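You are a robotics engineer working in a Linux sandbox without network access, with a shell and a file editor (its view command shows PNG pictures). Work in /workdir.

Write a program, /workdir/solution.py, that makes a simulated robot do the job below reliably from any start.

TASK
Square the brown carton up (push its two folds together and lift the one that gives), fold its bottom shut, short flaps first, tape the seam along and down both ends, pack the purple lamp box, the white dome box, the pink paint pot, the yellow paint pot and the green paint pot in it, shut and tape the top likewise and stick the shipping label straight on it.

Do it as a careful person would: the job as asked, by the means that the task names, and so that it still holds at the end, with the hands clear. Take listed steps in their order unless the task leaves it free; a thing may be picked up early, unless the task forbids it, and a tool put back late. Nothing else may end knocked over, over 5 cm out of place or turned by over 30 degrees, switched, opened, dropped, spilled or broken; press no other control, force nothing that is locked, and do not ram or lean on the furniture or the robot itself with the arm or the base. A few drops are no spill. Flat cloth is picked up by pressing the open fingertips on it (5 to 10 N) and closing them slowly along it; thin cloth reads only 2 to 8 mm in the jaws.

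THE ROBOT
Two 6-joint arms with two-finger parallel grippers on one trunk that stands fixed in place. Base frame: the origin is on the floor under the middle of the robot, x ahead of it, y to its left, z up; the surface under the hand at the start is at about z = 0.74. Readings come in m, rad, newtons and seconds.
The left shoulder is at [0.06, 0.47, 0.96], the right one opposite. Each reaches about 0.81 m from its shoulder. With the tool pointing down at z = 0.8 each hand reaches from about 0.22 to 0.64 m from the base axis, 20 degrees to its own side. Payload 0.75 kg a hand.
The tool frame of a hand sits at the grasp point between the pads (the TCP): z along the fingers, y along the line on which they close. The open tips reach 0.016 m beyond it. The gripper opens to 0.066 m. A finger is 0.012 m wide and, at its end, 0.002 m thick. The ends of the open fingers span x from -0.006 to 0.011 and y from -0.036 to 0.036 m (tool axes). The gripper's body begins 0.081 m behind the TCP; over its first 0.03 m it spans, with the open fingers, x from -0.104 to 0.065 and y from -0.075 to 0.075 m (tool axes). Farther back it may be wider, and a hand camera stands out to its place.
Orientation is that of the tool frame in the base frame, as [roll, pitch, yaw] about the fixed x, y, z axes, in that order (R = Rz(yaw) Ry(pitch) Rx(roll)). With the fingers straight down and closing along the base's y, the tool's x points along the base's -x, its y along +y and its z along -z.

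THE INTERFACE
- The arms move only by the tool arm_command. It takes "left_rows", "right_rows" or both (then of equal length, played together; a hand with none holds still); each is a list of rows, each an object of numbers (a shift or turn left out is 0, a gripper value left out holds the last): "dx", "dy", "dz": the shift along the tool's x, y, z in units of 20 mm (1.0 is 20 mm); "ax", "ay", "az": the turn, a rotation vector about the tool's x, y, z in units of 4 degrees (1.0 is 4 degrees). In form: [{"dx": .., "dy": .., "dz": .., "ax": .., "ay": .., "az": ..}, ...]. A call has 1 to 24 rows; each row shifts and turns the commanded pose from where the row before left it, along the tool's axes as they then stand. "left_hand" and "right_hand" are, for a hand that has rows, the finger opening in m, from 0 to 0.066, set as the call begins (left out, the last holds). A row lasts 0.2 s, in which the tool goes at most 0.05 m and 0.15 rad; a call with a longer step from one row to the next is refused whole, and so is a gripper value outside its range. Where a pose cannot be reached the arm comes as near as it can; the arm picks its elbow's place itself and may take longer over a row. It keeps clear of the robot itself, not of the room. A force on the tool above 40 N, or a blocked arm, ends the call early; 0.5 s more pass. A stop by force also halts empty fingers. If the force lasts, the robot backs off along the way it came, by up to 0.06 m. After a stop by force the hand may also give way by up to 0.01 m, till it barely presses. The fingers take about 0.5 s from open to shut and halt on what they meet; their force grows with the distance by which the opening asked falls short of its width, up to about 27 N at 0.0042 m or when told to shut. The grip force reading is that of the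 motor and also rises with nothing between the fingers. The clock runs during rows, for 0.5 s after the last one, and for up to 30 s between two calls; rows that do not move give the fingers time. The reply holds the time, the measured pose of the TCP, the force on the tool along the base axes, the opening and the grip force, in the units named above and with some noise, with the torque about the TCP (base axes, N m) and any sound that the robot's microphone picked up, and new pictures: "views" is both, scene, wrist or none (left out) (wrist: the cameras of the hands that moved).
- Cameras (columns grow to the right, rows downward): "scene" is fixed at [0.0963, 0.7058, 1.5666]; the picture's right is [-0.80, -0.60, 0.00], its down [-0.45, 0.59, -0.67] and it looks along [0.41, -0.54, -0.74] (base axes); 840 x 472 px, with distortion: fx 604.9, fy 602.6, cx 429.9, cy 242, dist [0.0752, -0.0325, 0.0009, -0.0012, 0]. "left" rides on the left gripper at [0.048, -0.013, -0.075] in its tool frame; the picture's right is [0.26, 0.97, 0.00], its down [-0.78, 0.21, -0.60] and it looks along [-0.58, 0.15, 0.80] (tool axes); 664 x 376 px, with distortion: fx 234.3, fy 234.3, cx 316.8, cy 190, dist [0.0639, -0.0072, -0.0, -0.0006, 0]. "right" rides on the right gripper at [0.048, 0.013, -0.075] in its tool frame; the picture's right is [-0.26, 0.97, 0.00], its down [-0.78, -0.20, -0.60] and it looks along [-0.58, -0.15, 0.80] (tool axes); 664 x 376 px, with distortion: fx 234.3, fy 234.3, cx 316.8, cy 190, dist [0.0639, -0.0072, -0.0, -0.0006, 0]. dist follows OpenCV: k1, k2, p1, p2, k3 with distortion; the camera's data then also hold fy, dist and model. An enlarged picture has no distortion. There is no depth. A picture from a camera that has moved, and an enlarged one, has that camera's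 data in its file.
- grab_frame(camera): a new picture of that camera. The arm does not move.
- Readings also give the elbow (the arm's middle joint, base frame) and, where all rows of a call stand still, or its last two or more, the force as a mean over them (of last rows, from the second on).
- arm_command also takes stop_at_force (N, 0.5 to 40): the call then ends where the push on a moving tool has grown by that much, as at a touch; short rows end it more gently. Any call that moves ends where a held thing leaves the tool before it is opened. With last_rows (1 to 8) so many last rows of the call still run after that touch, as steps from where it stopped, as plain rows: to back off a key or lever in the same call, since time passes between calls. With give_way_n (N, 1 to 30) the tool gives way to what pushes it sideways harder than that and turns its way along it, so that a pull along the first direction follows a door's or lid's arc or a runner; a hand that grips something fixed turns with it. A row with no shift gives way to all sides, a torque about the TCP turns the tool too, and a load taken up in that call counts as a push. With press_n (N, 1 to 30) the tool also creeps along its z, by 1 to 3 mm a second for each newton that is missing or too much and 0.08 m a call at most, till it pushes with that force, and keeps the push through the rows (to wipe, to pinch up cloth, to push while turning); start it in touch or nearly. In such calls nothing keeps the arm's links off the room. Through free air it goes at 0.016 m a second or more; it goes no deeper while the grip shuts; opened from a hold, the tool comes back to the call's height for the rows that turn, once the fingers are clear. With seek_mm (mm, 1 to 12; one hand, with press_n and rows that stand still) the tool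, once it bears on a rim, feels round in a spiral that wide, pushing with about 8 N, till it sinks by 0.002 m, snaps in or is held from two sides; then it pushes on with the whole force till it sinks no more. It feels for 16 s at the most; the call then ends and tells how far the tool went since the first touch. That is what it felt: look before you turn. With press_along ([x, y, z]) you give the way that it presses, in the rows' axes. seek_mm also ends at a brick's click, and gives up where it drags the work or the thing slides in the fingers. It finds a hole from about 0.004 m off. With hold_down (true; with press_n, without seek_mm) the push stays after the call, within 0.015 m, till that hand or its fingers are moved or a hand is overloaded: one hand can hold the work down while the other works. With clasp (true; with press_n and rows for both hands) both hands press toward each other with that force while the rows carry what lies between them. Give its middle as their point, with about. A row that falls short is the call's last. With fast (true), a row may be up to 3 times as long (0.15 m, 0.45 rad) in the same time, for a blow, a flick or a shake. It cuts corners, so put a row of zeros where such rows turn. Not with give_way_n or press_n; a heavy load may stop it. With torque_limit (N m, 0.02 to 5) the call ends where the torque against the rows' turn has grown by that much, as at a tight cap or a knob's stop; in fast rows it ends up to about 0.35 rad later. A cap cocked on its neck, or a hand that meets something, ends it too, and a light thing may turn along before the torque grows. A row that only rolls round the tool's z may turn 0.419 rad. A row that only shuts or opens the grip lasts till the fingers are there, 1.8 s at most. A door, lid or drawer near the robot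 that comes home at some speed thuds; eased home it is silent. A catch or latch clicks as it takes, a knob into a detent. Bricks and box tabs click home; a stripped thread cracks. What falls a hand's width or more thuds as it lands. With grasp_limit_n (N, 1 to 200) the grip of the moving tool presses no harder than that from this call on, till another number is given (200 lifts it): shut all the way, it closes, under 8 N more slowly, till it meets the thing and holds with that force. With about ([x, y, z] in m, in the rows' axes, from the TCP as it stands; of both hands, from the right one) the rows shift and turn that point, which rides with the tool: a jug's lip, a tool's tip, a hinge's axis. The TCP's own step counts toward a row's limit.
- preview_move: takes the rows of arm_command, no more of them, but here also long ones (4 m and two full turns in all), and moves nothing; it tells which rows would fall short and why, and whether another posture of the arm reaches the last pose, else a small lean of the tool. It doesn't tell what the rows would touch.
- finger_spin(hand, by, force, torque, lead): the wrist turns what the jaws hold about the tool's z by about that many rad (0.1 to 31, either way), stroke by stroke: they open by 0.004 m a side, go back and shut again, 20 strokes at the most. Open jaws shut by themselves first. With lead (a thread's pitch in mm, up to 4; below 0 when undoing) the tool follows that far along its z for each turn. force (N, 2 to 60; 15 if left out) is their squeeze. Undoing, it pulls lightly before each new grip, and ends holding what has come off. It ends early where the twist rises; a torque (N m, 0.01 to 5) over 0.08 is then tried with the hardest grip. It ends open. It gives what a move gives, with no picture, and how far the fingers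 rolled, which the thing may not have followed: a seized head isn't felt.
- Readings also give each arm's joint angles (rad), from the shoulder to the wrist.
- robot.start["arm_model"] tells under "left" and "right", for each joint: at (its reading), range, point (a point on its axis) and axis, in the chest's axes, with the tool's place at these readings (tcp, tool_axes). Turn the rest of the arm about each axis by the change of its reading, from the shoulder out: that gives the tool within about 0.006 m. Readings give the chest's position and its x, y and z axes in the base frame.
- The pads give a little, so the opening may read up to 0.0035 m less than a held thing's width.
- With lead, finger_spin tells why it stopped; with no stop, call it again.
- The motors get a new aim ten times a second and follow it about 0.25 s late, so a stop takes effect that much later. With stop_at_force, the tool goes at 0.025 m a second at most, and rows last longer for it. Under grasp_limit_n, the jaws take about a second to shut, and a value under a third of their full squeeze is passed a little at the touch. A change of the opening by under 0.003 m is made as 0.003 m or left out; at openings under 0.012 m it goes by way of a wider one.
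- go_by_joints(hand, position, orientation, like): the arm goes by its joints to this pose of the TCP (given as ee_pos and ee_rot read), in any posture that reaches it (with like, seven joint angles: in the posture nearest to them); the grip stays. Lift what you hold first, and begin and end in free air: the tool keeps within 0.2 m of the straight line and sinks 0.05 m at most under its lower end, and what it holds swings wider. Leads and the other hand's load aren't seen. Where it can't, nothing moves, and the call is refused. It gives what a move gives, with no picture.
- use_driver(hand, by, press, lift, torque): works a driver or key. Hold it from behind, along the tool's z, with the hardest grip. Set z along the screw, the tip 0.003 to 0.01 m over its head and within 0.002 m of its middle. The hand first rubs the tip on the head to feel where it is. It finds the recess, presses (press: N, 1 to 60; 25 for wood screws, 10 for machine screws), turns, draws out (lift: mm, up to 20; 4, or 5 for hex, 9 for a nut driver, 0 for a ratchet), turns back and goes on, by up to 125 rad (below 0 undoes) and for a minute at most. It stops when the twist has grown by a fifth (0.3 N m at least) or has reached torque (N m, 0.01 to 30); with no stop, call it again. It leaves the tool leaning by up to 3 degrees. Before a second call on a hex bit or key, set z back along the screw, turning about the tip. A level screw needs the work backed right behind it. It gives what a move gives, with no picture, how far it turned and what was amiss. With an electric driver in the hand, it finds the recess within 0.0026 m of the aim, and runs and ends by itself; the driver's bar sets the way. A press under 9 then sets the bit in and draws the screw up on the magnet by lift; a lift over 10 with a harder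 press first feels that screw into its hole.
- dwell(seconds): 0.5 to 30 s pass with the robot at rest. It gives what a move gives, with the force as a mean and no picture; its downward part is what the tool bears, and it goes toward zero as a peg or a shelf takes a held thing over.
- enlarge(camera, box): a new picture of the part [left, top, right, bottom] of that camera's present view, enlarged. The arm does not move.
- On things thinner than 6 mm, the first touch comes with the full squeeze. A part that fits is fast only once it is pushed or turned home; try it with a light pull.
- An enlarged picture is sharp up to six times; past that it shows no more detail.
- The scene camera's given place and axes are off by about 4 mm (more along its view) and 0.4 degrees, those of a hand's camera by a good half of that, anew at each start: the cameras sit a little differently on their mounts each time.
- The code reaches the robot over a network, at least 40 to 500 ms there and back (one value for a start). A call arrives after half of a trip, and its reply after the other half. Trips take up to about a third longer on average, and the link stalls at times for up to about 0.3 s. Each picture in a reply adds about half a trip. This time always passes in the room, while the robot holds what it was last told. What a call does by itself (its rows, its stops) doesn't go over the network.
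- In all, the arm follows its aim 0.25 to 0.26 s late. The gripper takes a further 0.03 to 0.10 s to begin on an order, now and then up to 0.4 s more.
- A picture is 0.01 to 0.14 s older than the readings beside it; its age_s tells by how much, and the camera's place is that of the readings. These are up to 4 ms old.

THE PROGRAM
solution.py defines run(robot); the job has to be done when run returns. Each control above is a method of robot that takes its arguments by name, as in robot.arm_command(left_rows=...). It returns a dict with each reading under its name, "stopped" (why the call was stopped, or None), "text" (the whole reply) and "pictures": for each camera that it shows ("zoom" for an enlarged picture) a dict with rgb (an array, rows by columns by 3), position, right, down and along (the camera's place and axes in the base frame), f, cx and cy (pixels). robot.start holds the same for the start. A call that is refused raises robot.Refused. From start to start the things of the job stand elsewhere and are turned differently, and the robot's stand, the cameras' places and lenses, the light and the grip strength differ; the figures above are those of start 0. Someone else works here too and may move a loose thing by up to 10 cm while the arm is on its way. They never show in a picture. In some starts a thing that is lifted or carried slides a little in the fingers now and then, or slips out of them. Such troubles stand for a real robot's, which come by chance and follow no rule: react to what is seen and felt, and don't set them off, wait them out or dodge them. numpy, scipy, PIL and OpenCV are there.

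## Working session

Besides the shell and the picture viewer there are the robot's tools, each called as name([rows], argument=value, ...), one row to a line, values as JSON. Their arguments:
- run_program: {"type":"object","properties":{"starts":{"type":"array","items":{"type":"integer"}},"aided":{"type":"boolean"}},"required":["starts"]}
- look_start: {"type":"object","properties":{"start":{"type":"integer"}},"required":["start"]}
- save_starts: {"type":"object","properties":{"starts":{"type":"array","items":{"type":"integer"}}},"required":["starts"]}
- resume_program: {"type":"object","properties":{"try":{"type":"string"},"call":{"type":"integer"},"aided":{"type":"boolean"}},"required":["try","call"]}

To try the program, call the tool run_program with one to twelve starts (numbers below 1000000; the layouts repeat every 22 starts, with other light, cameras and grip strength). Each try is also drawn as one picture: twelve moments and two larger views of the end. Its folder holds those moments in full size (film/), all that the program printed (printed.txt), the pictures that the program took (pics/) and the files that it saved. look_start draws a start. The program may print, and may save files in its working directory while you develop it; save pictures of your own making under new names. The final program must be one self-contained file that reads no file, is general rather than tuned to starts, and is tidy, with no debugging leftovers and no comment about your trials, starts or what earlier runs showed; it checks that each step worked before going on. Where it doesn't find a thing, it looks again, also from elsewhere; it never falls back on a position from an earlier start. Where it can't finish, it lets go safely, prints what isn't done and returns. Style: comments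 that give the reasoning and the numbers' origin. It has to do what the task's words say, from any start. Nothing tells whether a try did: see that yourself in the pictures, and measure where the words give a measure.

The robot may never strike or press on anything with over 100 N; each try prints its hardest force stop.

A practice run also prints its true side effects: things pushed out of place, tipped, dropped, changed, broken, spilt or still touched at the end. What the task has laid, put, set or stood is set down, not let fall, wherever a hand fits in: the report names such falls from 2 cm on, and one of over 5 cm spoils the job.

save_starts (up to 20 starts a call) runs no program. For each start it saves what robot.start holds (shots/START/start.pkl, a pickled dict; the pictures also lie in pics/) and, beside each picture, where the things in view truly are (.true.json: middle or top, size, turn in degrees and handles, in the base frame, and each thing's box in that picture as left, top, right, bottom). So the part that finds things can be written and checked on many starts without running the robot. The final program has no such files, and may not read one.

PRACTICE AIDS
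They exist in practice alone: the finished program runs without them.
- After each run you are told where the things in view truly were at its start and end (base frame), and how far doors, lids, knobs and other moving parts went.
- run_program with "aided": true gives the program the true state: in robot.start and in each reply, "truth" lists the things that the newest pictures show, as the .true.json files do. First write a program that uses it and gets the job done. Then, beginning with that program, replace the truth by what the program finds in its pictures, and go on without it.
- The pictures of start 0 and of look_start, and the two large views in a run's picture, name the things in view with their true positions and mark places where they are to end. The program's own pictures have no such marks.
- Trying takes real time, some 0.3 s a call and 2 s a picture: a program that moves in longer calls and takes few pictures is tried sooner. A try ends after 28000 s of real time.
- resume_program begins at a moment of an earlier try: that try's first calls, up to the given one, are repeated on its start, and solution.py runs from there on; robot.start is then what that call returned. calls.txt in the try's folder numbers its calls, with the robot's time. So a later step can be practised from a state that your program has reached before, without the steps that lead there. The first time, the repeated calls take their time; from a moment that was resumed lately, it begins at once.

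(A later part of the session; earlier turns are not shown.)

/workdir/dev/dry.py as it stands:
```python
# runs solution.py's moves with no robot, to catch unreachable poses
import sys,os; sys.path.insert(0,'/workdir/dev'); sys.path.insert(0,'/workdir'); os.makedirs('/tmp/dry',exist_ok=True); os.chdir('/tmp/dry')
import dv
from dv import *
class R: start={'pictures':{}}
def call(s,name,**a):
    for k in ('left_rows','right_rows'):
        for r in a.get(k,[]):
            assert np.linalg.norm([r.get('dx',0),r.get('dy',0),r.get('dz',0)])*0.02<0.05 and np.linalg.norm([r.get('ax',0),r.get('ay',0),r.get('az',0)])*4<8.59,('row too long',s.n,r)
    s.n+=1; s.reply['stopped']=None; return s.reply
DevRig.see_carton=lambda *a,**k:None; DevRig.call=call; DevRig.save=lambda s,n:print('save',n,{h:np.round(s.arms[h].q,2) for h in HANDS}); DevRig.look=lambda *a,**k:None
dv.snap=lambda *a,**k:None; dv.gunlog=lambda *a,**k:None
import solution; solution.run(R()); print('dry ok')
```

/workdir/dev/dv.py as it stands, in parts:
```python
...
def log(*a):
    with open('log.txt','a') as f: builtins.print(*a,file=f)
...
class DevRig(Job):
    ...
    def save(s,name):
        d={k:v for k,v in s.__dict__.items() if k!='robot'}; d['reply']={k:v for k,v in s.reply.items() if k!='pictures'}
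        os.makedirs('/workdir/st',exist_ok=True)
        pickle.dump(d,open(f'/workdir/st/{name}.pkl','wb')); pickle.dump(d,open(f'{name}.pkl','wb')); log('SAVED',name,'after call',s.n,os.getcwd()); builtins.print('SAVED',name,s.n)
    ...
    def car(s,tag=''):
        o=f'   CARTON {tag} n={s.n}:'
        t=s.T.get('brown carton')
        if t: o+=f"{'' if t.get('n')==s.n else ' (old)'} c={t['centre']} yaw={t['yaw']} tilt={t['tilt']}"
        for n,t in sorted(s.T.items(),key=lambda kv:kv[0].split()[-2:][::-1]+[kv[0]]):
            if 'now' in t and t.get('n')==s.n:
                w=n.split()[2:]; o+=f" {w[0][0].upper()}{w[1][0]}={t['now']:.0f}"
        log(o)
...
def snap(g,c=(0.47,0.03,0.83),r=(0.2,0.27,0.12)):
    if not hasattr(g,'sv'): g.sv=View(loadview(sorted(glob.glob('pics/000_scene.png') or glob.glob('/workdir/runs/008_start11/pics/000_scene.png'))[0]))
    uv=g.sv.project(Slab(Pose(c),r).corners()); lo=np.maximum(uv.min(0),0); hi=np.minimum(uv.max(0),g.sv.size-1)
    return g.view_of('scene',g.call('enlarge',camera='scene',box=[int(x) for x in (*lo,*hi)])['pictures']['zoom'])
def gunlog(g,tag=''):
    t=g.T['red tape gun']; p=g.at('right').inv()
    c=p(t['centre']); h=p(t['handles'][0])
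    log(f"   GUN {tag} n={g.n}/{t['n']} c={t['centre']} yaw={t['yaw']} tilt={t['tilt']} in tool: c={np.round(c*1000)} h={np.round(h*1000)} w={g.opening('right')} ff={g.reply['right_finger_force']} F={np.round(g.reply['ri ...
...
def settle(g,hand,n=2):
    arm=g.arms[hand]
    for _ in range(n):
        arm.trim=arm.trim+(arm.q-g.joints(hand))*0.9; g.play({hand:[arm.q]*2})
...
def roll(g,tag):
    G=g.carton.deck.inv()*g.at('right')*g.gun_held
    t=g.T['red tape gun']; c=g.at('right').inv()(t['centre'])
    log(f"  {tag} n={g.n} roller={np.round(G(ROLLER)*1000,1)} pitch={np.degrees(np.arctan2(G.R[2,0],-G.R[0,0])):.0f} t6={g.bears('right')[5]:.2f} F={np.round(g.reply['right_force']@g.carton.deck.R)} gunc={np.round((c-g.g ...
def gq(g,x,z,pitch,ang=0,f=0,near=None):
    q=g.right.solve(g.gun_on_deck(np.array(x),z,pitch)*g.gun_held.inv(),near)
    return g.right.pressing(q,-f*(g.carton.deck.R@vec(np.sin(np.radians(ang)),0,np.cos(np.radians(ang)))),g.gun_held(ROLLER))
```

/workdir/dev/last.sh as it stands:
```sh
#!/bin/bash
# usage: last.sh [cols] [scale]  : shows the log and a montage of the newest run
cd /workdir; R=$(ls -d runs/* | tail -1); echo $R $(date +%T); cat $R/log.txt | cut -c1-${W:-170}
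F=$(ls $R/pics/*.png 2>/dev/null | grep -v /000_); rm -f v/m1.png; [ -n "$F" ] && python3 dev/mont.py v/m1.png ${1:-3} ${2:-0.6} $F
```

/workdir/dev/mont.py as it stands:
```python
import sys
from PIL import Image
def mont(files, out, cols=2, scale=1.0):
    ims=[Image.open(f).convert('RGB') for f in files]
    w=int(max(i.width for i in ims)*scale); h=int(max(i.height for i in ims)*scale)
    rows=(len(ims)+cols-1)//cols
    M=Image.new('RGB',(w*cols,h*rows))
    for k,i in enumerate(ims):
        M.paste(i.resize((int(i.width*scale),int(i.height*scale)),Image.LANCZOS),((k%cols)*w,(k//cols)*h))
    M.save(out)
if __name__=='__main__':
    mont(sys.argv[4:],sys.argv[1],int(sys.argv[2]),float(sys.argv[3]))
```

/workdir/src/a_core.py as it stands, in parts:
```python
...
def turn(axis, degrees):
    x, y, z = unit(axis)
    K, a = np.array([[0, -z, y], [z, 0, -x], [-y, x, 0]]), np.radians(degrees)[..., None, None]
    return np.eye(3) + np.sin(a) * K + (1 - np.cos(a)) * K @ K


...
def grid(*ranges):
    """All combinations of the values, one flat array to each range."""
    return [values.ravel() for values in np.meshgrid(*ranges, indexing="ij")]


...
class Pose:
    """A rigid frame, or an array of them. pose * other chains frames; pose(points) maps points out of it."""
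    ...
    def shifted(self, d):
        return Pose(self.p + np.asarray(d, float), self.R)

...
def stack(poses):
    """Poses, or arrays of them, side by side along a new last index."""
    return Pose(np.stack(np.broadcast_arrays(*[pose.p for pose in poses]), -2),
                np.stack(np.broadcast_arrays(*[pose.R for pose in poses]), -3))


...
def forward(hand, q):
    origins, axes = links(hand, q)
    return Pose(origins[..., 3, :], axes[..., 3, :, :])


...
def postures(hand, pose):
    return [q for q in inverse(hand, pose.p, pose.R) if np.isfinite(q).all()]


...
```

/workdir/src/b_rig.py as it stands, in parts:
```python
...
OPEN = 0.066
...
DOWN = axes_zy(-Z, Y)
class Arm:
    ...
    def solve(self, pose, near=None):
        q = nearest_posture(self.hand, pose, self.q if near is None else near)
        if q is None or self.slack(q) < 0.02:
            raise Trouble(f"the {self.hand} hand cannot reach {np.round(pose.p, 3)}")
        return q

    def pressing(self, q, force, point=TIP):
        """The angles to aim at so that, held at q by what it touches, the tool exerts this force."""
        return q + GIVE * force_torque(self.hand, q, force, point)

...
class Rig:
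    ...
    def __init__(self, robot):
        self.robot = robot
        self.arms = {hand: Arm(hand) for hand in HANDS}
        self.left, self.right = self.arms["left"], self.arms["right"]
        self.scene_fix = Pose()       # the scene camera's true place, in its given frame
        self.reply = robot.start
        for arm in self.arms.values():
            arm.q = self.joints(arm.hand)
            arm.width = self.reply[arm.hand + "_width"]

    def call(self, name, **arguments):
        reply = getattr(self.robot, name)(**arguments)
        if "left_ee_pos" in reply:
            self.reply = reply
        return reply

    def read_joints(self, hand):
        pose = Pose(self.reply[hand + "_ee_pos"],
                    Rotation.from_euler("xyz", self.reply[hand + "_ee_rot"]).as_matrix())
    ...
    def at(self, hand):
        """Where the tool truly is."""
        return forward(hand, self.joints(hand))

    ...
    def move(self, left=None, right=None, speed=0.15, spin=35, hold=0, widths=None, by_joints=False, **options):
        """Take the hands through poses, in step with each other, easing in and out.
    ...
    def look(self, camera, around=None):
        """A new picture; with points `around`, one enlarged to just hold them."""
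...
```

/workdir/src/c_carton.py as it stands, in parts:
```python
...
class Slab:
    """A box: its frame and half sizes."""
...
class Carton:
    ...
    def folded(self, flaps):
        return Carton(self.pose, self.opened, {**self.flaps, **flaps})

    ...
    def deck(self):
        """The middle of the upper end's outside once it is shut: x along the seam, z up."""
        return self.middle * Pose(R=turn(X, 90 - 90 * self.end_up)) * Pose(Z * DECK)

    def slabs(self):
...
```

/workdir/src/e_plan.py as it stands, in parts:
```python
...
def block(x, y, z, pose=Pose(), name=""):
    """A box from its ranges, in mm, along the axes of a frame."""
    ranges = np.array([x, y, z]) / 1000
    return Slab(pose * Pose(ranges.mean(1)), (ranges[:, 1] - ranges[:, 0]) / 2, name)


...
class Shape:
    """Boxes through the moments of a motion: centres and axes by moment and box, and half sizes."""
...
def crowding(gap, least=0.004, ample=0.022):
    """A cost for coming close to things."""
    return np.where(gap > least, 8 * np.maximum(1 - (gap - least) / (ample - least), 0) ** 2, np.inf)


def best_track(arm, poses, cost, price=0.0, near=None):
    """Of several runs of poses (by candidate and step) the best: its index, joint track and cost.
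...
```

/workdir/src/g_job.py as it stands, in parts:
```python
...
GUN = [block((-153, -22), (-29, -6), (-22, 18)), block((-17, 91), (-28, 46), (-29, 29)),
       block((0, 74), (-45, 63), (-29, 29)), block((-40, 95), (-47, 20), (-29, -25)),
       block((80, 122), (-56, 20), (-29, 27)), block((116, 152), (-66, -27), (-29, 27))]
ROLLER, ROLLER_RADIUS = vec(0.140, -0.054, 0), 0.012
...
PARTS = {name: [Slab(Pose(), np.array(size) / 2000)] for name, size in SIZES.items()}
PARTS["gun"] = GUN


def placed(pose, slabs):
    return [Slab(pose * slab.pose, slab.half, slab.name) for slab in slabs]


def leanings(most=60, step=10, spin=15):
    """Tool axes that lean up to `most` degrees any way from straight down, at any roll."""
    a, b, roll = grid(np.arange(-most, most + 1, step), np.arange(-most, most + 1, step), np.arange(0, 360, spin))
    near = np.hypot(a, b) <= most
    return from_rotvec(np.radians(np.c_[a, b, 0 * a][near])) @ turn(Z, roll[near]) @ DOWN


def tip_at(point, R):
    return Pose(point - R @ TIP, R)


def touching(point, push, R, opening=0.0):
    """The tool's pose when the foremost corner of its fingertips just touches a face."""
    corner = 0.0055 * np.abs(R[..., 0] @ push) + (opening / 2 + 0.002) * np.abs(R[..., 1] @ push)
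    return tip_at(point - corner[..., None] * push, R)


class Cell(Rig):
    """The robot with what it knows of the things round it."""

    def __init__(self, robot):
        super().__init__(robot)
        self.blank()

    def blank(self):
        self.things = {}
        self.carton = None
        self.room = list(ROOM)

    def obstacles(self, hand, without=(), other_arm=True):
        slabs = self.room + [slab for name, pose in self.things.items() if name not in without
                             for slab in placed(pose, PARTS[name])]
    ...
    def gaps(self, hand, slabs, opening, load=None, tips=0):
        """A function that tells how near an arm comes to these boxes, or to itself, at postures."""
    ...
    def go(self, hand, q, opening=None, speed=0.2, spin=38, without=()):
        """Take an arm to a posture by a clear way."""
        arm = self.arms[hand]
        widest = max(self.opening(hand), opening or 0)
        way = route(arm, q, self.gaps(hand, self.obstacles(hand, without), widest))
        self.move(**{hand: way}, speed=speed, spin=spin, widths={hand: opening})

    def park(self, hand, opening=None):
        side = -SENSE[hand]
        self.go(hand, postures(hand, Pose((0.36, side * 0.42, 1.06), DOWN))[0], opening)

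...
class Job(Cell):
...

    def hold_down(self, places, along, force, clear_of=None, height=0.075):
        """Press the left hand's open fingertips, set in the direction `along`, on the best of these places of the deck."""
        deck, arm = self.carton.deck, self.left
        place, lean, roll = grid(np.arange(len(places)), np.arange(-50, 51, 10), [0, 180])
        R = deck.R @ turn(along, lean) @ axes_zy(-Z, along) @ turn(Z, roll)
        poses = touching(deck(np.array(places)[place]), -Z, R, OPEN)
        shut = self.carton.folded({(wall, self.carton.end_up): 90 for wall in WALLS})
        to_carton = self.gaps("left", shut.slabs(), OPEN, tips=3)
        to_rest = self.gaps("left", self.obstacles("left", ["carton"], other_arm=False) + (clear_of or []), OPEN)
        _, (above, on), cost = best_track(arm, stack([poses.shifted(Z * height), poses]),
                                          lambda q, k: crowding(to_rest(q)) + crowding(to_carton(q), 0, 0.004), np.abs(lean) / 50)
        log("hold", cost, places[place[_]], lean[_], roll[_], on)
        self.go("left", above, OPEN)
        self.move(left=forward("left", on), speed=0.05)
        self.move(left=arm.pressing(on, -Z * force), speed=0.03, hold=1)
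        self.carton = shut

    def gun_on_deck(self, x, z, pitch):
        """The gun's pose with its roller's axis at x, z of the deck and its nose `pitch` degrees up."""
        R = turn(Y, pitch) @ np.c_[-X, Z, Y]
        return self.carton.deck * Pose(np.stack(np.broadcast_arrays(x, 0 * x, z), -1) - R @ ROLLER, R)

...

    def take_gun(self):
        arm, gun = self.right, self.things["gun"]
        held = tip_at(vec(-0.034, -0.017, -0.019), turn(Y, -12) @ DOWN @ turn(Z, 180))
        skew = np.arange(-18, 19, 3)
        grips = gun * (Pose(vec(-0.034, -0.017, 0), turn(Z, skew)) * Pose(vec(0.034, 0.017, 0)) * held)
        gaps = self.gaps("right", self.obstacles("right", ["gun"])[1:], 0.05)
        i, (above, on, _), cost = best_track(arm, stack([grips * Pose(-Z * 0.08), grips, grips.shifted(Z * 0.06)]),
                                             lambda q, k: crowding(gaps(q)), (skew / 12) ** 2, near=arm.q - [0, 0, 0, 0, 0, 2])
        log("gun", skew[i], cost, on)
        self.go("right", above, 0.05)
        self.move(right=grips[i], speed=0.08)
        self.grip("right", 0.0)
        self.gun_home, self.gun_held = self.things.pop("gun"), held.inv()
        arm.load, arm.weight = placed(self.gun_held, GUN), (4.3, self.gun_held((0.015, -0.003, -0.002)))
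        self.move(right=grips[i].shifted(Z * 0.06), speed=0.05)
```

View /workdir/v/m1.png

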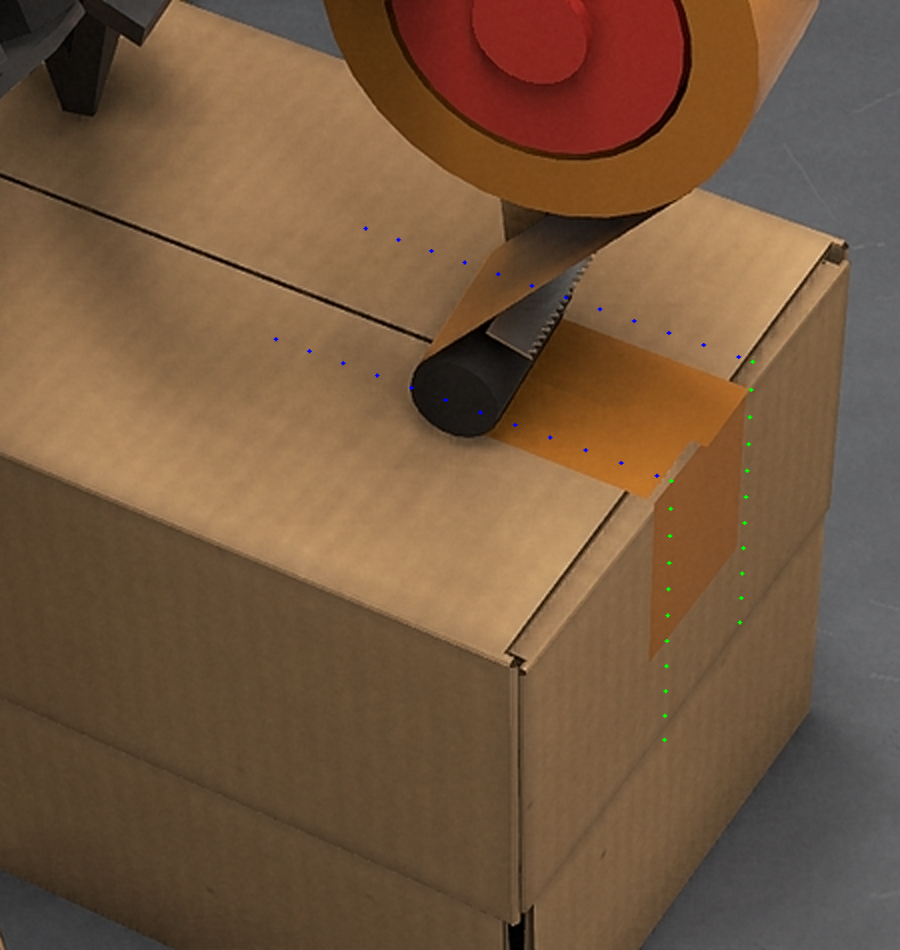

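```bash
cd /workdir
cat >> dev/dv.py <<'E'
def rolls(g,stops,speed=0.03,spin=15,hold=1):
    stops=np.array([g.last_stop]+list(stops),float); out=[]; q=g.right.q
    for a,b in zip(stops,stops[1:]):
        n=int(np.max(np.abs(b-a)[:3]/(0.012,0.012,5)))+1
        for x,z,p,fx,fz in np.linspace(a,b,n+1)[1:]:
            q=g.right.solve(g.gun_on_deck(np.array(x),z,p)*g.gun_held.inv(),q)
            out.append(g.right.pressing(q,g.carton.deck.R@vec(fx,0,fz),g.gun_held(ROLLER)))
    g.last_stop=stops[-1]; g.move(right=out,speed=speed,spin=spin,hold=hold); roll(g,np.round(stops[-1],3))
    return (g.carton.deck.inv()*g.at('right')*g.gun_held)(ROLLER)
def gunsweep(g,stops):
    out=[]; q=g.right.q
    for x,z,p in stops:
        q=g.right.solve(g.gun_on_deck(np.array(x),z,p)*g.gun_held.inv(),q); s=Shape.arm('right',q,0.022,g.right.load)
        out+=[Slab(Pose(p,R),h) for p,R,h in zip(s.p[0],s.R[0],s.half)]
    return out
E
cat > solution.py <<'E'
import sys; sys.path.insert(0,'/workdir/dev')
from dv import *
def run(robot):
    g=DevRig(robot,'/workdir/runs/052_start11/pre.pkl'); arm=g.right; arm.trim*=0.5
    g.move(left=g.left.pressing(g.left.q,-Z*5),speed=0.03)
    g.move(right=gq(g,-0.158,-0.045,-150),speed=0.05,spin=15); roll(g,'pre')
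    g.last_stop=(-0.158,-0.045,-150,0,0)
    x=rolls(g,[(-0.136,-0.045,-150,4,0)])[0]; x=np.clip(x,-0.142,-0.13)
    rolls(g,[(x,-0.045,-150,4,0),(x,-0.007,-150,4,0)])
    rolls(g,[(x,0.010,-140,4,0),(x+0.012,0.019,-128,0,0)])
    rolls(g,[(x+0.028,0.017,-108,0,0)])
    snap(g,(0.45,-0.10,0.92),(0.05,0.05,0.05))
    z=rolls(g,[(x+0.034,0.012,-98,0,-4)])[1*2]; z=np.clip(z,0.006,0.018)
    rolls(g,[(-0.06,z,-86,0,-4),(0.02,z,-82,0,-4)],0.04)
    snap(g,(0.44,-0.08,0.90),(0.09,0.09,0.06)); g.note('')
    g.move(left=g.at('left').shifted(Z*0.03),speed=0.05)
    g.car('released')
    sweep=gunsweep(g,[(0.02,z,-82),(0.05,z,-75),(0.08,z,-68),(0.11,z,-60),(0.13,0.005,-45),(0.136,-0.01,-30),(0.136,-0.045,-20),(0.14,-0.045,-45),(0.14,-0.045,-70)])
    g.hold_down([(x,y,0) for x in (-0.03,0,0.03) for y in (-0.052,-0.062)],X,16,sweep,0.03); g.note('hold2')
    g.save('hop'); g.look('scene')
E
python3 dev/dry.py; tail -3 /tmp/dry/log.txt
```

```text
save hop {'left': array([0.68, 0.87, 0.73, 0.51, 1.64, 1.45]), 'right': array([ 1.06,  0.11,  1.78,  1.31, -0.34, -1.38])}
dry ok
   l p=[0.335 0.034 0.946] e=[-91 -17  23] a=[ -3.7 -43.9 -87. ] F=[ 0 -1 13] w=0.0651 eq=[ 19.7 -23.4  32.7 -31.3 -25.  -70.9] q=[ 1.02  0.46  1.31 -0.04  1.2   0.21]
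   r p=[ 0.592 -0.23   1.017] e=[ 202 -217  -98] a=[30.  27.1 -0.2] F=[ 1  0 -6] w=0.0217 eq=[ -48.1   15.3    0.1 -139.   -21.9  160.5] q=[ 0.22  0.37  1.79 -1.11 -0.72  1.43]
   CARTON  n=107: (old) c=[0.328, -0.081, 0.876] yaw=-47.0 tilt=90
```

resume_program(try="052_start11", call=94, aided=true)

```text
start 11: the program crashed; ended at 348 s after 13 calls; force stops 0; side effects: parcel gun is still touched; picture: runs/055_start11/film.png
truly, at the start (base frame, m): brown carton middle [0.48, 0.085, 0.742], turned -90.0 degrees; purple lamp box middle [0.445, -0.481, 0.756], turned 147.0 degrees; brown carton inside top [0.435, 0.085, 0.828], turned -90.0 degrees; white dome box middle [0.313, -0.424, 0.76], turned 169.0 degrees; pink paint pot middle [0.404, 0.252, 0.76], turned 4.0 degrees; yellow paint pot middle [0.43, 0.347, 0.76], turned -136.0 degrees; green paint pot middle [0.457, 0.494, 0.76], turned -67.0 degrees; shipping label middle [0.555, 0.34, 0.815], turned -90.0 degrees; brown carton back bottom flap middle [0.386, -0.085, 0.752], turned to 0.0 degrees (shut 90.0, open 0.0); brown carton left bottom flap middle [0.39, 0.12, 0.749], turned to 0.0 degrees (shut 90.0, open 0.0); label feeder middle [0.581, 0.34, 0.777], turned -90.0 degrees; brown carton right bottom flap middle [0.39, -0.12, 0.745], turned to -0.0 degrees (shut 90.0, open 0.0); brown carton left wall middle [0.48, 0.12, 0.749], turned to 2.0 degrees (shut 90.0, open 0.0); brown carton front bottom flap middle [0.386, 0.085, 0.742], turned to 0.0 degrees (shut 90.0, open 0.0); brown carton back wall middle [0.48, -0.085, 0.752], turned to 178.0 degrees (shut 90.0, open 0.0); brown carton right wall middle [0.48, -0.12, 0.745], turned to 2.0 degrees (shut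 90.0, open 0.0)
truly, at the end (base frame, m): brown carton middle [0.325, -0.08, 0.876], turned -47.0 degrees; purple lamp box middle [0.445, -0.481, 0.756], turned 147.0 degrees; brown carton inside top [0.389, -0.021, 0.921], turned -47.0 degrees; white dome box middle [0.313, -0.424, 0.76], turned 169.0 degrees; yellow paint pot middle [0.43, 0.347, 0.76], turned -136.0 degrees; shipping label middle [0.555, 0.34, 0.815], turned -90.0 degrees; brown carton left bottom flap middle [0.337, 0.033, 0.923], turned to 90.1 degrees (shut 90.0, open 0.0); red tape gun middle [0.419, -0.045, 1.089], turned -33.0 degrees; brown carton left wall middle [0.309, 0.066, 0.876], turned to 87.8 degrees (shut 90.0, open 0.0); brown carton front bottom flap middle [0.357, -0.051, 0.927], turned to 90.3 degrees (shut 90.0, open 0.0); brown carton back bottom flap middle [0.425, 0.004, 0.927], turned to 90.3 degrees (shut 90.0, open 0.0); brown carton back wall middle [0.457, 0.033, 0.876], turned to 92.2 degrees (shut 90.0, open 0.0); brown carton right bottom flap middle [0.445, -0.081, 0.923], turned to 90.3 degrees (shut 90.0, open 0.0); brown carton left top flap middle [0.309, 0.066, 0.786], turned to -0.0 degrees (shut 90.0, open 0.0); brown carton front top flap middle [0.326, -0.079, 0.783], turned to 1.5 degrees (shut 90.0, open 0.0); brown carton right wall middle [0.474, -0.113, 0.876], turned to 87.8 degrees (shut 90.0, open 0.0)
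truly, parts that move: brown carton back bottom flap turns from 90 (shut) to 0 (open) degrees: 0 at the start, 0 to 90.3 on the way, 90.3 at the end; brown carton left bottom flap turns from 90 (shut) to 0 (open) degrees: 0 at the start, 0 to 90.1 on the way, 90.1 at the end; brown carton right bottom flap turns from 90 (shut) to 0 (open) degrees: -0 at the start, -0 to 90.3 on the way, 90.3 at the end; brown carton left wall turns from 90 (shut) to 0 (open) degrees: 2 at the start, 2 to 87.8 on the way, 87.8 at the end; brown carton front bottom flap turns from 90 (shut) to 0 (open) degrees: 0 at the start, 0 to 90.3 on the way, 90.3 at the end; brown carton back wall turns from 90 (shut) to 0 (open) degrees: 178 at the start, 92.2 to 178 on the way, 92.2 at the end; brown carton right wall turns from 90 (shut) to 0 (open) degrees: 2 at the start, 2 to 87.8 on the way, 87.8 at the end; brown carton left top flap turns from 90 (shut) to 0 (open) degrees: -0 at the start, -0 to -0 on the way, -0 at the end
Traceback (most recent call last):
  File "solution.py", line 19, in run
    g.hold_down([(x,y,0) for x in (-0.03,0,0.03) for y in (-0.052,-0.062)],X,16,sweep,0.03); g.note('hold2')
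    ~~~~~~~~~~~^^^^^^^^^^^^^^^^^^^^^^^^^^^^^^^^^^^^^^^^^^^^^^^^^^^^^^^^^^^^^^^^^^^^^^^^^^^^
  File "/workdir/src/g_job.py", line 216, in hold_down
    self.go("left", above, OPEN)
    ~~~~~~~^^^^^^^^^^^^^^^^^^^^^
  File "/workdir/src/g_job.py", line 75, in go
    self.move(**{hand: way}, speed=speed, spin=spin, widths={hand: opening})
    ~~~~~~~~~^^^^^^^^^^^^^^^^^^^^^^^^^^^^^^^^^^^^^^^^^^^^^^^^^^^^^^^^^^^^^^^
  File "/workdir/src/b_rig.py", line 165, in move
    return self.play(tracks, widths, **options)
           ~~~~~~~~~^^^^^^^^^^^^^^^^^^^^^^^^^^^
  File "/workdir/src/b_rig.py", line 131, in play
    self.after_stop(tracks, reply)
    ~~~~~~~~~~~~~~~^^^^^^^^^^^^^^^
  File "/workdir/src/b_rig.py", line 138, in after_stop
    raise Trouble(f"a move was stopped ({reply['stopped']})")
dv.Trouble: a move was stopped (stopped in row 6 (left hand): the arm was blocked; the commanded pose is now the measured one)
```

```bash
cd /workdir; W=200 dev/last.sh 2 0.8 | sed 's/ q=.*//' | grep -v '^ \['
```

```text
runs/055_start11 08:44:00
  pre n=96 roller=[-158.9   -1.2  -47.1] pitch=-150 t6=-0.11 F=[ 4.  3. -2.] gunc=[2. 2. 4.] w=0.0217 C=[0.328, -0.081, 0.877] -47.0
  [  -0.136   -0.045 -150.       4.       0.   ] n=97 roller=[-138.1   -2.7  -46.6] pitch=-150 t6=-0.33 F=[-8. -4. -8.] gunc=[2. 1. 4.] w=0.0217 C=[0.327, -0.081, 0.877] -47.0
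  [  -0.138   -0.007 -150.       4.       0.   ] n=98 roller=[-137.4   -1.2   -8.8] pitch=-150 t6=-0.23 F=[-3.  0. -9.] gunc=[2. 1. 4.] w=0.0217 C=[0.327, -0.08, 0.877] -47.0
  [  -0.126    0.019 -128.       0.       0.   ] n=99 roller=[-125.5   -1.3   15.4] pitch=-128 t6=-0.14 F=[-3. -5. -6.] gunc=[2. 1. 3.] w=0.0217 C=[0.327, -0.08, 0.877] -47.0
  [  -0.11     0.017 -108.       0.       0.   ] n=100 roller=[-107.8   -1.8   16.4] pitch=-108 t6=-0.05 F=[-3. -7. -4.] gunc=[1. 2. 2.] w=0.0217 C=[0.327, -0.08, 0.877] -47.0
   call 102 None ['heard: rip']
  [ -0.104   0.012 -98.      0.     -4.   ] n=102 roller=[-103.3   -1.5   14.4] pitch=-98 t6=-0.00 F=[-2. -6. -0.] gunc=[0. 0. 2.] w=0.0217 C=[0.327, -0.081, 0.877] -47.0
   call 103 None ['heard: rip, rip']
   call 104 None ['heard: rip, rip']
  [  0.02    0.014 -82.      0.     -4.   ] n=104 roller=[-8.5 -2.4 12.1] pitch=-80 t6=-0.26 F=[-15.  10.  -1.] gunc=[-1. -1. -1.] w=0.0217 C=[0.328, -0.08, 0.877] -47.0
[] n=105 t=343.0
   l p=[0.335 0.036 0.946] e=[ 1 -2 17] a=[-1.6 -1.3  0.4] F=[-4  8 16] w=0.0655 eq=[ 0.2 -1.6 -0.4 -0.4  0.   0.7]
   r p=[ 0.408 -0.029  1.127] e=[ 17 -16   4] a=[-0.7 -1.3 -2.6] F=[  3 -18  -1] w=0.0217 eq=[-2.1 -0.5  0.2 -0.2 -0.9 -1.2]
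   CARTON  n=105: c=[0.328, -0.08, 0.877] yaw=-47.0 tilt=90 Bb=90 Fb=90 Lb=90 Rb=90 Ft=0 Lt=-0 Bw=92 Lw=88
   CARTON released n=106: c=[0.326, -0.079, 0.876] yaw=-47.0 tilt=90 Bb=90 Fb=90 Lb=90 Rb=90 Ft=0 Lt=-0 Bw=92 Lw=88
hold 1.680730125425586 (0.03, -0.062, 0) 30 0 [0.6769 0.8399 0.7276 0.5191 1.6413 1.4485]
   call 107 stopped in row 6 (left hand): the arm was blocked; the commanded pose is now the measured one ['stops so far: 1', 'stopped in row 6 (left hand): the arm was blocked; the commanded pose is 
```

View /workdir/v/m1.png

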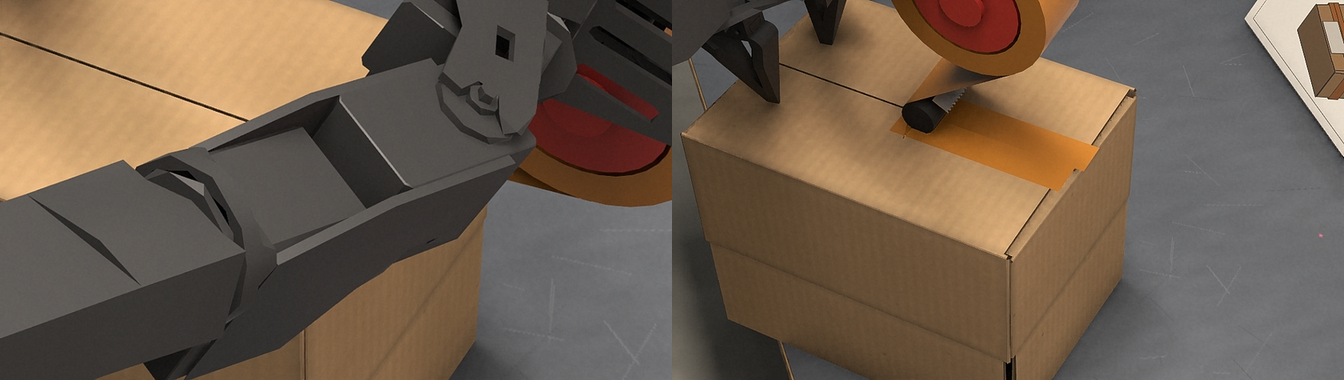

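```bash
cd /workdir; python3 - <<'E'
s=open('src/g_job.py').read()
a=s.index('    def hold_down('); b=s.index('    def take_gun(')
new='''    def hold_down(self, places, straddle, force, clear_of, height):
        """Press the left hand on the best of these places of the deck; with `straddle`, open across the seam."""
        deck, arm, opening = self.carton.deck, self.left, OPEN if straddle else 0.0
        lean, roll = grid(np.arange(-50, 51, 10), [0, 180])
        R = deck.R @ (turn(Y, lean) @ DOWN @ turn(Z, roll) if straddle else leanings(40, 10, 30))
        place, which = grid(np.arange(len(places)), np.arange(len(R)))
        poses = touching(deck(np.array(places)[place]), -Z, R[which], opening)
        shut = self.carton.folded({(wall, self.carton.end_up): 90 for wall in WALLS})
        to_carton = self.gaps("left", shut.slabs(), opening, tips=3)
        to_rest = self.gaps("left", self.obstacles("left", ["carton"], other_arm=False) + clear_of, opening)
        i, (above, on), cost = best_track(arm, stack([poses.shifted(Z * height), poses]),
                                          lambda q, k: crowding(to_rest(q)) + crowding(to_carton(q), 0, 0.004),
                                          4 * (1 + poses.R[:, 2, 2]) + 0.2 * place)
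        log("hold", cost, places[place[i]], deck.R.T @ poses.R[i][:, 2], on)
        self.go("left", above, opening)
        self.move(left=forward("left", on), speed=0.05)
        self.move(left=arm.pressing(on, -Z * force), speed=0.03, hold=1)
        self.carton = shut

    def let_go(self):
        """Lift the left hand straight off what it presses on."""
        self.move(left=self.at("left").shifted(Z * 0.03), speed=0.05)

    def gun_on_deck(self, x, z, pitch):
        """The gun's pose with its roller's axis at x, z of the deck and its nose `pitch` degrees up."""
        R = turn(Y, pitch) @ np.c_[-X, Z, Y]
        return self.carton.deck * Pose(np.stack(np.broadcast_arrays(x, 0 * x, z), -1) - R @ ROLLER, R)

    def gun_track(self, stops, q):
        """Joint angles that lead the roller from stop to stop, and the push at each."""
        stops, track = np.array(stops, float), []
        fine = np.concatenate([stops[:1]] + [
            np.linspace(a, b, int(np.max(np.abs(b - a)[:3] / (0.012, 0.012, 5))) + 2)[1:] for a, b in zip(stops, stops[1:])])
        for x, z, pitch in fine[:, :3]:
            q = self.right.solve(self.gun_on_deck(x, z, pitch) * self.gun_held.inv(), q)
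            track.append(q)
        return np.array(track), fine[:, 3:] @ self.carton.deck.R.T[[0, 2]]

    def gun_sweep(self, stops, q):
        """The boxes that the right arm and the gun pass through on the way."""
        shape = Shape.arm("right", self.gun_track(stops, q)[0][::-3], 0.022, placed(self.gun_held, GUN))
        return [Slab(Pose(p, R), half) for ps, Rs in zip(shape.p, shape.R) for p, R, half in zip(ps, Rs, shape.half)]

    def roll(self, stops, speed=0.03):
        """Lead the roller on through stops. Tells where it then is on the deck, and whether tape ran off."""
        track, pushes = self.gun_track([self.stop] + stops, self.right.q)
        self.heard, self.stop = "", stops[-1]
        self.move(right=[self.right.pressing(q, push, self.gun_held(ROLLER)) for q, push in zip(track, pushes)][1:],
                  speed=speed, spin=15, hold=1)
        roll(self, np.round(self.stop, 3))
        return (self.carton.deck.inv() * self.at("right") * self.gun_held)(ROLLER), "rip" in self.heard

'''
s=s[:a]+new+s[b:]
s=s.replace('''        held = tip_at(vec(-0.034, -0.017, -0.019), turn(Y, -12) @ DOWN @ turn(Z, 180))
''','''        held = GUN_GRIP
''').replace('''PARTS["gun"] = GUN
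''','''PARTS["gun"] = GUN
''').replace('''class Cell(Rig):''','''GUN_GRIP = tip_at(vec(-0.034, -0.017, -0.019), turn(Y, -12) @ DOWN @ turn(Z, 180))


class Cell(Rig):''').replace('''        self.room = list(ROOM)
''','''        self.room = list(ROOM)
        self.gun_held = GUN_GRIP.inv()
        self.heard = ""
''')
open('src/g_job.py','w').write(s)
s=open('src/b_rig.py').read()
s=s.replace('''            self.reply = reply
        return reply

    def read_joints''','''            self.reply = reply
        self.heard += "".join(line for line in reply.get("text", "").splitlines() if line.startswith("heard"))
        return reply

    def read_joints''').replace('''        self.reply = robot.start
''','''        self.reply = robot.start
        self.heard = ""               # the sounds since this was last emptied
''')
open('src/b_rig.py','w').write(s)
E
cat > solution.py <<'E'
import sys; sys.path.insert(0,'/workdir/dev')
from dv import *
def run(robot):
    g=DevRig(robot,'/workdir/runs/051_start11/roof.pkl'); arm=g.right
    g.room=g.room+[block((700,900),(-250,250),(740,1000))]
    pre=(-0.158,-0.026,-157,0,0); mid=(-0.03,0.012,-90,0,0)
    qs=postures('right',g.gun_on_deck(np.array(pre[0]),*pre[1:3])*GUN_GRIP); log(qs)
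    q0=min(qs,key=lambda q:abs(q[3]))
    first=[pre,(-0.136,-0.007,-157,0,0),(-0.124,0.02,-130,0,0),(-0.105,0.012,-105,0,0),mid]
    g.park('right')
    g.hold_down([(x,0,0) for x in (0.05,0.065,0.08,0.095)],True,18,g.gun_sweep(first,q0),0.075); g.note('hold')
    g.take_gun(); gunlog(g)
    g.go('right',q0,speed=0.12,spin=25); g.settle('right'); g.stop=pre; roll(g,'pre'); g.save('pre')
    for k,f in enumerate((5,7,9,11,13)):
        p,rip=g.roll([(-0.136,-0.026+0.003*k,-157,f,0),(-0.136,-0.026+0.003*k+0.004,-157,f,0)])
        if rip: break
    x=np.clip(p[0],-0.142,-0.13)
    g.roll([(x,-0.007,-157,f,0),(x,0.008,-145,5,0)])
    g.roll([(x+0.012,0.021,-128,0,0),(x+0.028,0.019,-108,0,0)])
    z=np.clip(g.roll([(x+0.034,0.012,-98,0,-7)])[0][2],0.006,0.018)
    g.roll([(-0.06,z,-90,0,-7),(-0.03,z,-90,0,-7)],0.04)
    snap(g,(0.44,-0.08,0.90),(0.09,0.09,0.06)); g.note(''); g.save('mid')
    g.let_go(); g.car('released')
    rest=[g.stop,(0.03,z,-78,0,0),(0.11,z,-60,0,0),(0.13,0.005,-45,0,0),(0.136,-0.01,-30,0,0),(0.136,-0.05,-25,0,0),(0.14,-0.05,-70,0,0)]
    g.hold_down([(x,y,0) for x in (0.02,0.05,0.08) for y in (-0.052,-0.064)],False,16,g.gun_sweep(rest,arm.q),0.03); g.note('hold2')
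    g.save('hop'); g.look('scene')
E
rm /tmp/dry/log.txt; time python3 dev/dry.py; grep -E '^(hold|gun|\[arr)' /tmp/dry/log.txt
```

```text
save pre {'left': array([ 1.03,  0.4 ,  1.56, -0.15,  0.74,  0.3 ]), 'right': array([ 0.09,  0.66,  1.65, -1.11, -1.01,  1.9 ])}
save mid {'left': array([ 1.03,  0.4 ,  1.56, -0.15,  0.74,  0.3 ]), 'right': array([ 0.84,  0.05,  1.83,  0.81, -0.11, -0.81])}
save hop {'left': array([0.66, 0.61, 1.25, 0.63, 1.12, 1.18]), 'right': array([ 0.84,  0.05,  1.83,  0.81, -0.11, -0.81])}
dry ok
[array([ 0.0851,  0.6645,  1.6486,  2.0352,  1.0054, -1.2412]), array([ 0.0851,  0.6645,  1.6486, -1.1064, -1.0054,  1.9004])]
hold 0.5353376803977046 (0.05, 0, 0) [-0.5   -0.    -0.866] [ 1.0325  0.3609  1.5444 -0.1564  0.7286  0.3036]
gun -9 1.3075184869485577 [ 0.2577  0.6107  1.7426 -0.0895  0.5866 -2.8318]
hold 0.9703786026430243 (0.02, -0.064, 0) [-0.3265  0.4897 -0.8084] [0.6615 0.5807 1.2384 0.639  1.1198 1.1865]
real	0m26.544s
user	0m7.330s
sys	0m19.305s
```

resume_program(try="051_start11", call=78, aided=true)

```text
start 11: the program ran to its end; ended at 369 s after 26 calls; force stops 0; side effects: parcel back bottom is still touched; parcel gun is still touched; picture: runs/056_start11/film.png
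truly, at the start (base frame, m): brown carton middle [0.48, 0.085, 0.742], turned -90.0 degrees; purple lamp box middle [0.445, -0.481, 0.756], turned 147.0 degrees; brown carton inside top [0.435, 0.085, 0.828], turned -90.0 degrees; white dome box middle [0.313, -0.424, 0.76], turned 169.0 degrees; pink paint pot middle [0.404, 0.252, 0.76], turned 4.0 degrees; yellow paint pot middle [0.43, 0.347, 0.76], turned -136.0 degrees; green paint pot middle [0.457, 0.494, 0.76], turned -67.0 degrees; shipping label middle [0.555, 0.34, 0.815], turned -90.0 degrees; brown carton back bottom flap middle [0.386, -0.085, 0.752], turned to 0.0 degrees (shut 90.0, open 0.0); brown carton left bottom flap middle [0.39, 0.12, 0.749], turned to 0.0 degrees (shut 90.0, open 0.0); label feeder middle [0.581, 0.34, 0.777], turned -90.0 degrees; brown carton right bottom flap middle [0.39, -0.12, 0.745], turned to -0.0 degrees (shut 90.0, open 0.0); brown carton left wall middle [0.48, 0.12, 0.749], turned to 2.0 degrees (shut 90.0, open 0.0); brown carton front bottom flap middle [0.386, 0.085, 0.742], turned to 0.0 degrees (shut 90.0, open 0.0); brown carton back wall middle [0.48, -0.085, 0.752], turned to 178.0 degrees (shut 90.0, open 0.0); brown carton right wall middle [0.48, -0.12, 0.745], turned to 2.0 degrees (shut 90.0, open 0.0)
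truly, at the end (base frame, m): brown carton middle [0.326, -0.079, 0.876], turned -47.0 degrees; purple lamp box middle [0.445, -0.481, 0.756], turned 147.0 degrees; brown carton inside top [0.39, -0.02, 0.921], turned -47.0 degrees; white dome box middle [0.313, -0.424, 0.76], turned 169.0 degrees; yellow paint pot middle [0.43, 0.347, 0.76], turned -136.0 degrees; brown carton back bottom flap middle [0.426, 0.005, 0.927], turned to 90.3 degrees (shut 90.0, open 0.0); red tape gun middle [0.454, -0.082, 1.083], turned 43.0 degrees; brown carton back wall middle [0.458, 0.035, 0.876], turned to 92.1 degrees (shut 90.0, open 0.0); brown carton front bottom flap middle [0.358, -0.05, 0.927], turned to 90.2 degrees (shut 90.0, open 0.0); brown carton right bottom flap middle [0.447, -0.079, 0.923], turned to 90.2 degrees (shut 90.0, open 0.0); brown carton back top flap middle [0.457, 0.034, 0.783], turned to 0.9 degrees (shut 90.0, open 0.0); brown carton right wall middle [0.475, -0.111, 0.876], turned to 87.9 degrees (shut 90.0, open 0.0); brown carton left top flap middle [0.309, 0.067, 0.786], turned to -0.0 degrees (shut 90.0, open 0.0); brown carton right top flap middle [0.475, -0.111, 0.786], turned to -0.0 degrees (shut 90.0, open 0.0); brown carton front top flap middle [0.327, -0.079, 0.783], turned to 1.1 degrees (shut 90.0, open 0.0); leaflet middle [0.859, -0.02, 0.873], turned -90.0 degrees
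truly, parts that move: brown carton back bottom flap turns from 90 (shut) to 0 (open) degrees: 0 at the start, 0 to 90.3 on the way, 90.3 at the end; brown carton left bottom flap turns from 90 (shut) to 0 (open) degrees: 0 at the start, 0 to 90 on the way, 90 at the end; brown carton right bottom flap turns from 90 (shut) to 0 (open) degrees: -0 at the start, -0 to 90.3 on the way, 90.2 at the end; brown carton left wall turns from 90 (shut) to 0 (open) degrees: 2 at the start, 2 to 2 on the way, 2 at the end; brown carton front bottom flap turns from 90 (shut) to 0 (open) degrees: 0 at the start, 0 to 90.3 on the way, 90.2 at the end; brown carton back wall turns from 90 (shut) to 0 (open) degrees: 178 at the start, 92.1 to 178 on the way, 92.1 at the end; brown carton right wall turns from 90 (shut) to 0 (open) degrees: 2 at the start, 2 to 87.9 on the way, 87.9 at the end; brown carton front top flap turns from 90 (shut) to 0 (open) degrees: 2 at the start, 1.1 to 2 on the way, 1.1 at the end
SAVED pre 91
SAVED mid 99
SAVED hop 103
```

```bash
cd /workdir; W=200 dev/last.sh 2 0.8 | sed 's/ q=.*//' | grep -v '^ \['
```

```text
runs/056_start11 08:51:01
[array([ 0.0851,  0.6645,  1.6486,  2.0352,  1.0054, -1.2412]), array([ 0.0851,  0.6645,  1.6486, -1.1064, -1.0054,  1.9004])]
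hold 0.5353376803977046 (0.05, 0, 0) [-0.5   -0.    -0.866] [ 1.0325  0.3609  1.5444 -0.1564  0.7286  0.3036]
[hold] n=82 t=280.4
   l p=[0.355 0.014 0.947] e=[ 2 -5 24] a=[-2.6 -2.  -0.1] F=[ 4 -5 19] w=0.0655 eq=[ 0.3 -2.  -0.5 -0.7 -0.7  0.6]
   r p=[ 0.357 -0.422  1.057] e=[-3 -2 -3] a=[ 0.2  0.3 -0.3] F=[3 1 0] w=0.0 eq=[-0.5 -0.5  1.1  0.2 -0.3 -0.2]
   CARTON  n=82: c=[0.327, -0.081, 0.877] yaw=-47.0 tilt=90 Bb=90 Fb=90 Lb=90 Rb=90 Bt=0 Ft=2 Lt=-0 Rt=-0 Bw=92 Rw=88
gun -9 1.3075184869485577 [ 0.2577  0.6107  1.7426 -0.0895  0.5866 -2.8318]
   GUN  n=87/87 c=[0.562, -0.341, 0.822] yaw=2.0 tilt=5 in tool: c=[ 43. -20.   8.] h=[-46.  -1. -19.] w=0.0217 ff=31.1 F=[ 0.4  0.4 -7.8] T=[-0.07, 0.12, 0.0] []
  pre n=91 roller=[-158.     1.   -25.8] pitch=-157 t6=0.11 F=[ 5.  5. -2.] gunc=[2. 1. 5.] w=0.0217 C=[0.327, -0.081, 0.877] -47.0
SAVED pre after call 91 /workdir/runs/056_start11
   call 92 None ['heard: rip']
  [  -0.136   -0.022 -157.       5.       0.   ] n=92 roller=[-138.2   -0.5  -24.5] pitch=-157 t6=-0.17 F=[-9. -6. -8.] gunc=[3. 1. 5.] w=0.0217 C=[0.327, -0.081, 0.877] -47.0
   call 93 None ['heard: rip']
  [  -0.138    0.008 -145.       5.       0.   ] n=93 roller=[-130.7    1.9   11.8] pitch=-147 t6=0.09 F=[-5. -4. -7.] gunc=[3. 1. 5.] w=0.0217 C=[0.327, -0.08, 0.877] -47.0
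  [  -0.11     0.019 -108.       0.       0.   ] n=95 roller=[-109.5    0.6   16.8] pitch=-108 t6=-0.12 F=[-3. -7. -4.] gunc=[1. 1. 3.] w=0.0217 C=[0.327, -0.08, 0.877] -47.0
   call 96 None ['heard: rip']
  [ -0.104   0.012 -98.      0.     -7.   ] n=96 roller=[-106.4   -0.8   15.2] pitch=-98 t6=0.33 F=[-2. -6.  2.] gunc=[1. 1. 3.] w=0.0217 C=[0.327, -0.08, 0.876] -47.0
   call 97 None ['heard: rip, rip']
   call 98 None ['heard: rip']
  [ -0.03    0.015 -90.      0.     -7.   ] n=98 roller=[-32.2  -1.8  13.4] pitch=-90 t6=0.95 F=[-1.  4.  1.] gunc=[-0. -1.  2.] w=0.0217 C=[0.327, -0.08, 0.876] -47.0
[] n=99 t=330.9
   l p=[0.355 0.015 0.947] e=[ 2 -5 24] a=[-2.8 -2.   0.1] F=[ 3 -3 18] w=0.0655 eq=[ 0.2 -2.1 -0.3 -0.7 -0.9  0.7]
   r p=[ 0.444 -0.07   1.125] e=[ 1 -1 10] a=[ 1.6 -0.6 -0.3] F=[-2 -3  2] w=0.0217 eq=[-0.1 -0.5 -0.3 -3.6 -0.6  4.3]
   CARTON  n=99: c=[0.327, -0.08, 0.876] yaw=-47.0 tilt=90 Bb=90 Fb=90 Lb=90 Rb=90 Ft=1 Lt=-0 Bw=92 Rw=88
SAVED mid after call 99 /workdir/runs/056_start11
   call 100 None ['heard: rip']
   CARTON released n=100: c=[0.326, -0.079, 0.876] yaw=-47.0 tilt=90 Bb=90 Fb=90 Lb=90 Rb=90 Ft=1 Lt=-0 Bw=92 Rw=88
hold 0.9703786026430243 (0.02, -0.064, 0) [-0.3265  0.4897 -0.8084] [0.6615 0.5807 1.2384 0.639  1.1198 1.1865]
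[hold2] n=103 t=368.0
   l p=[0.432 0.047 0.943] e=[ 3 -1 22] a=[-2.2 -1.6  0.5] F=[ 0  0 17] w=0.0 eq=[-0.3 -2.2  0.1  0.9 -0.4 -0.4]
   r p=[ 0.444 -0.068  1.125] e=[ 2  1 10] a=[ 1.7 -0.6 -0.5] F=[-1 -1  0] w=0.0217 eq=[ 0.1 -0.1 -0.8 -0.4 -0.8  1.2]
   CARTON  n=103: c=[0.326, -0.079, 0.876] yaw=-47.0 tilt=90 Bb=90 Fb=90 Lb=90 Rb=90 Bt=1 Lt=-0 Bw=92 Rw=88
SAVED hop after call 103 /workdir/runs/056_start11
```

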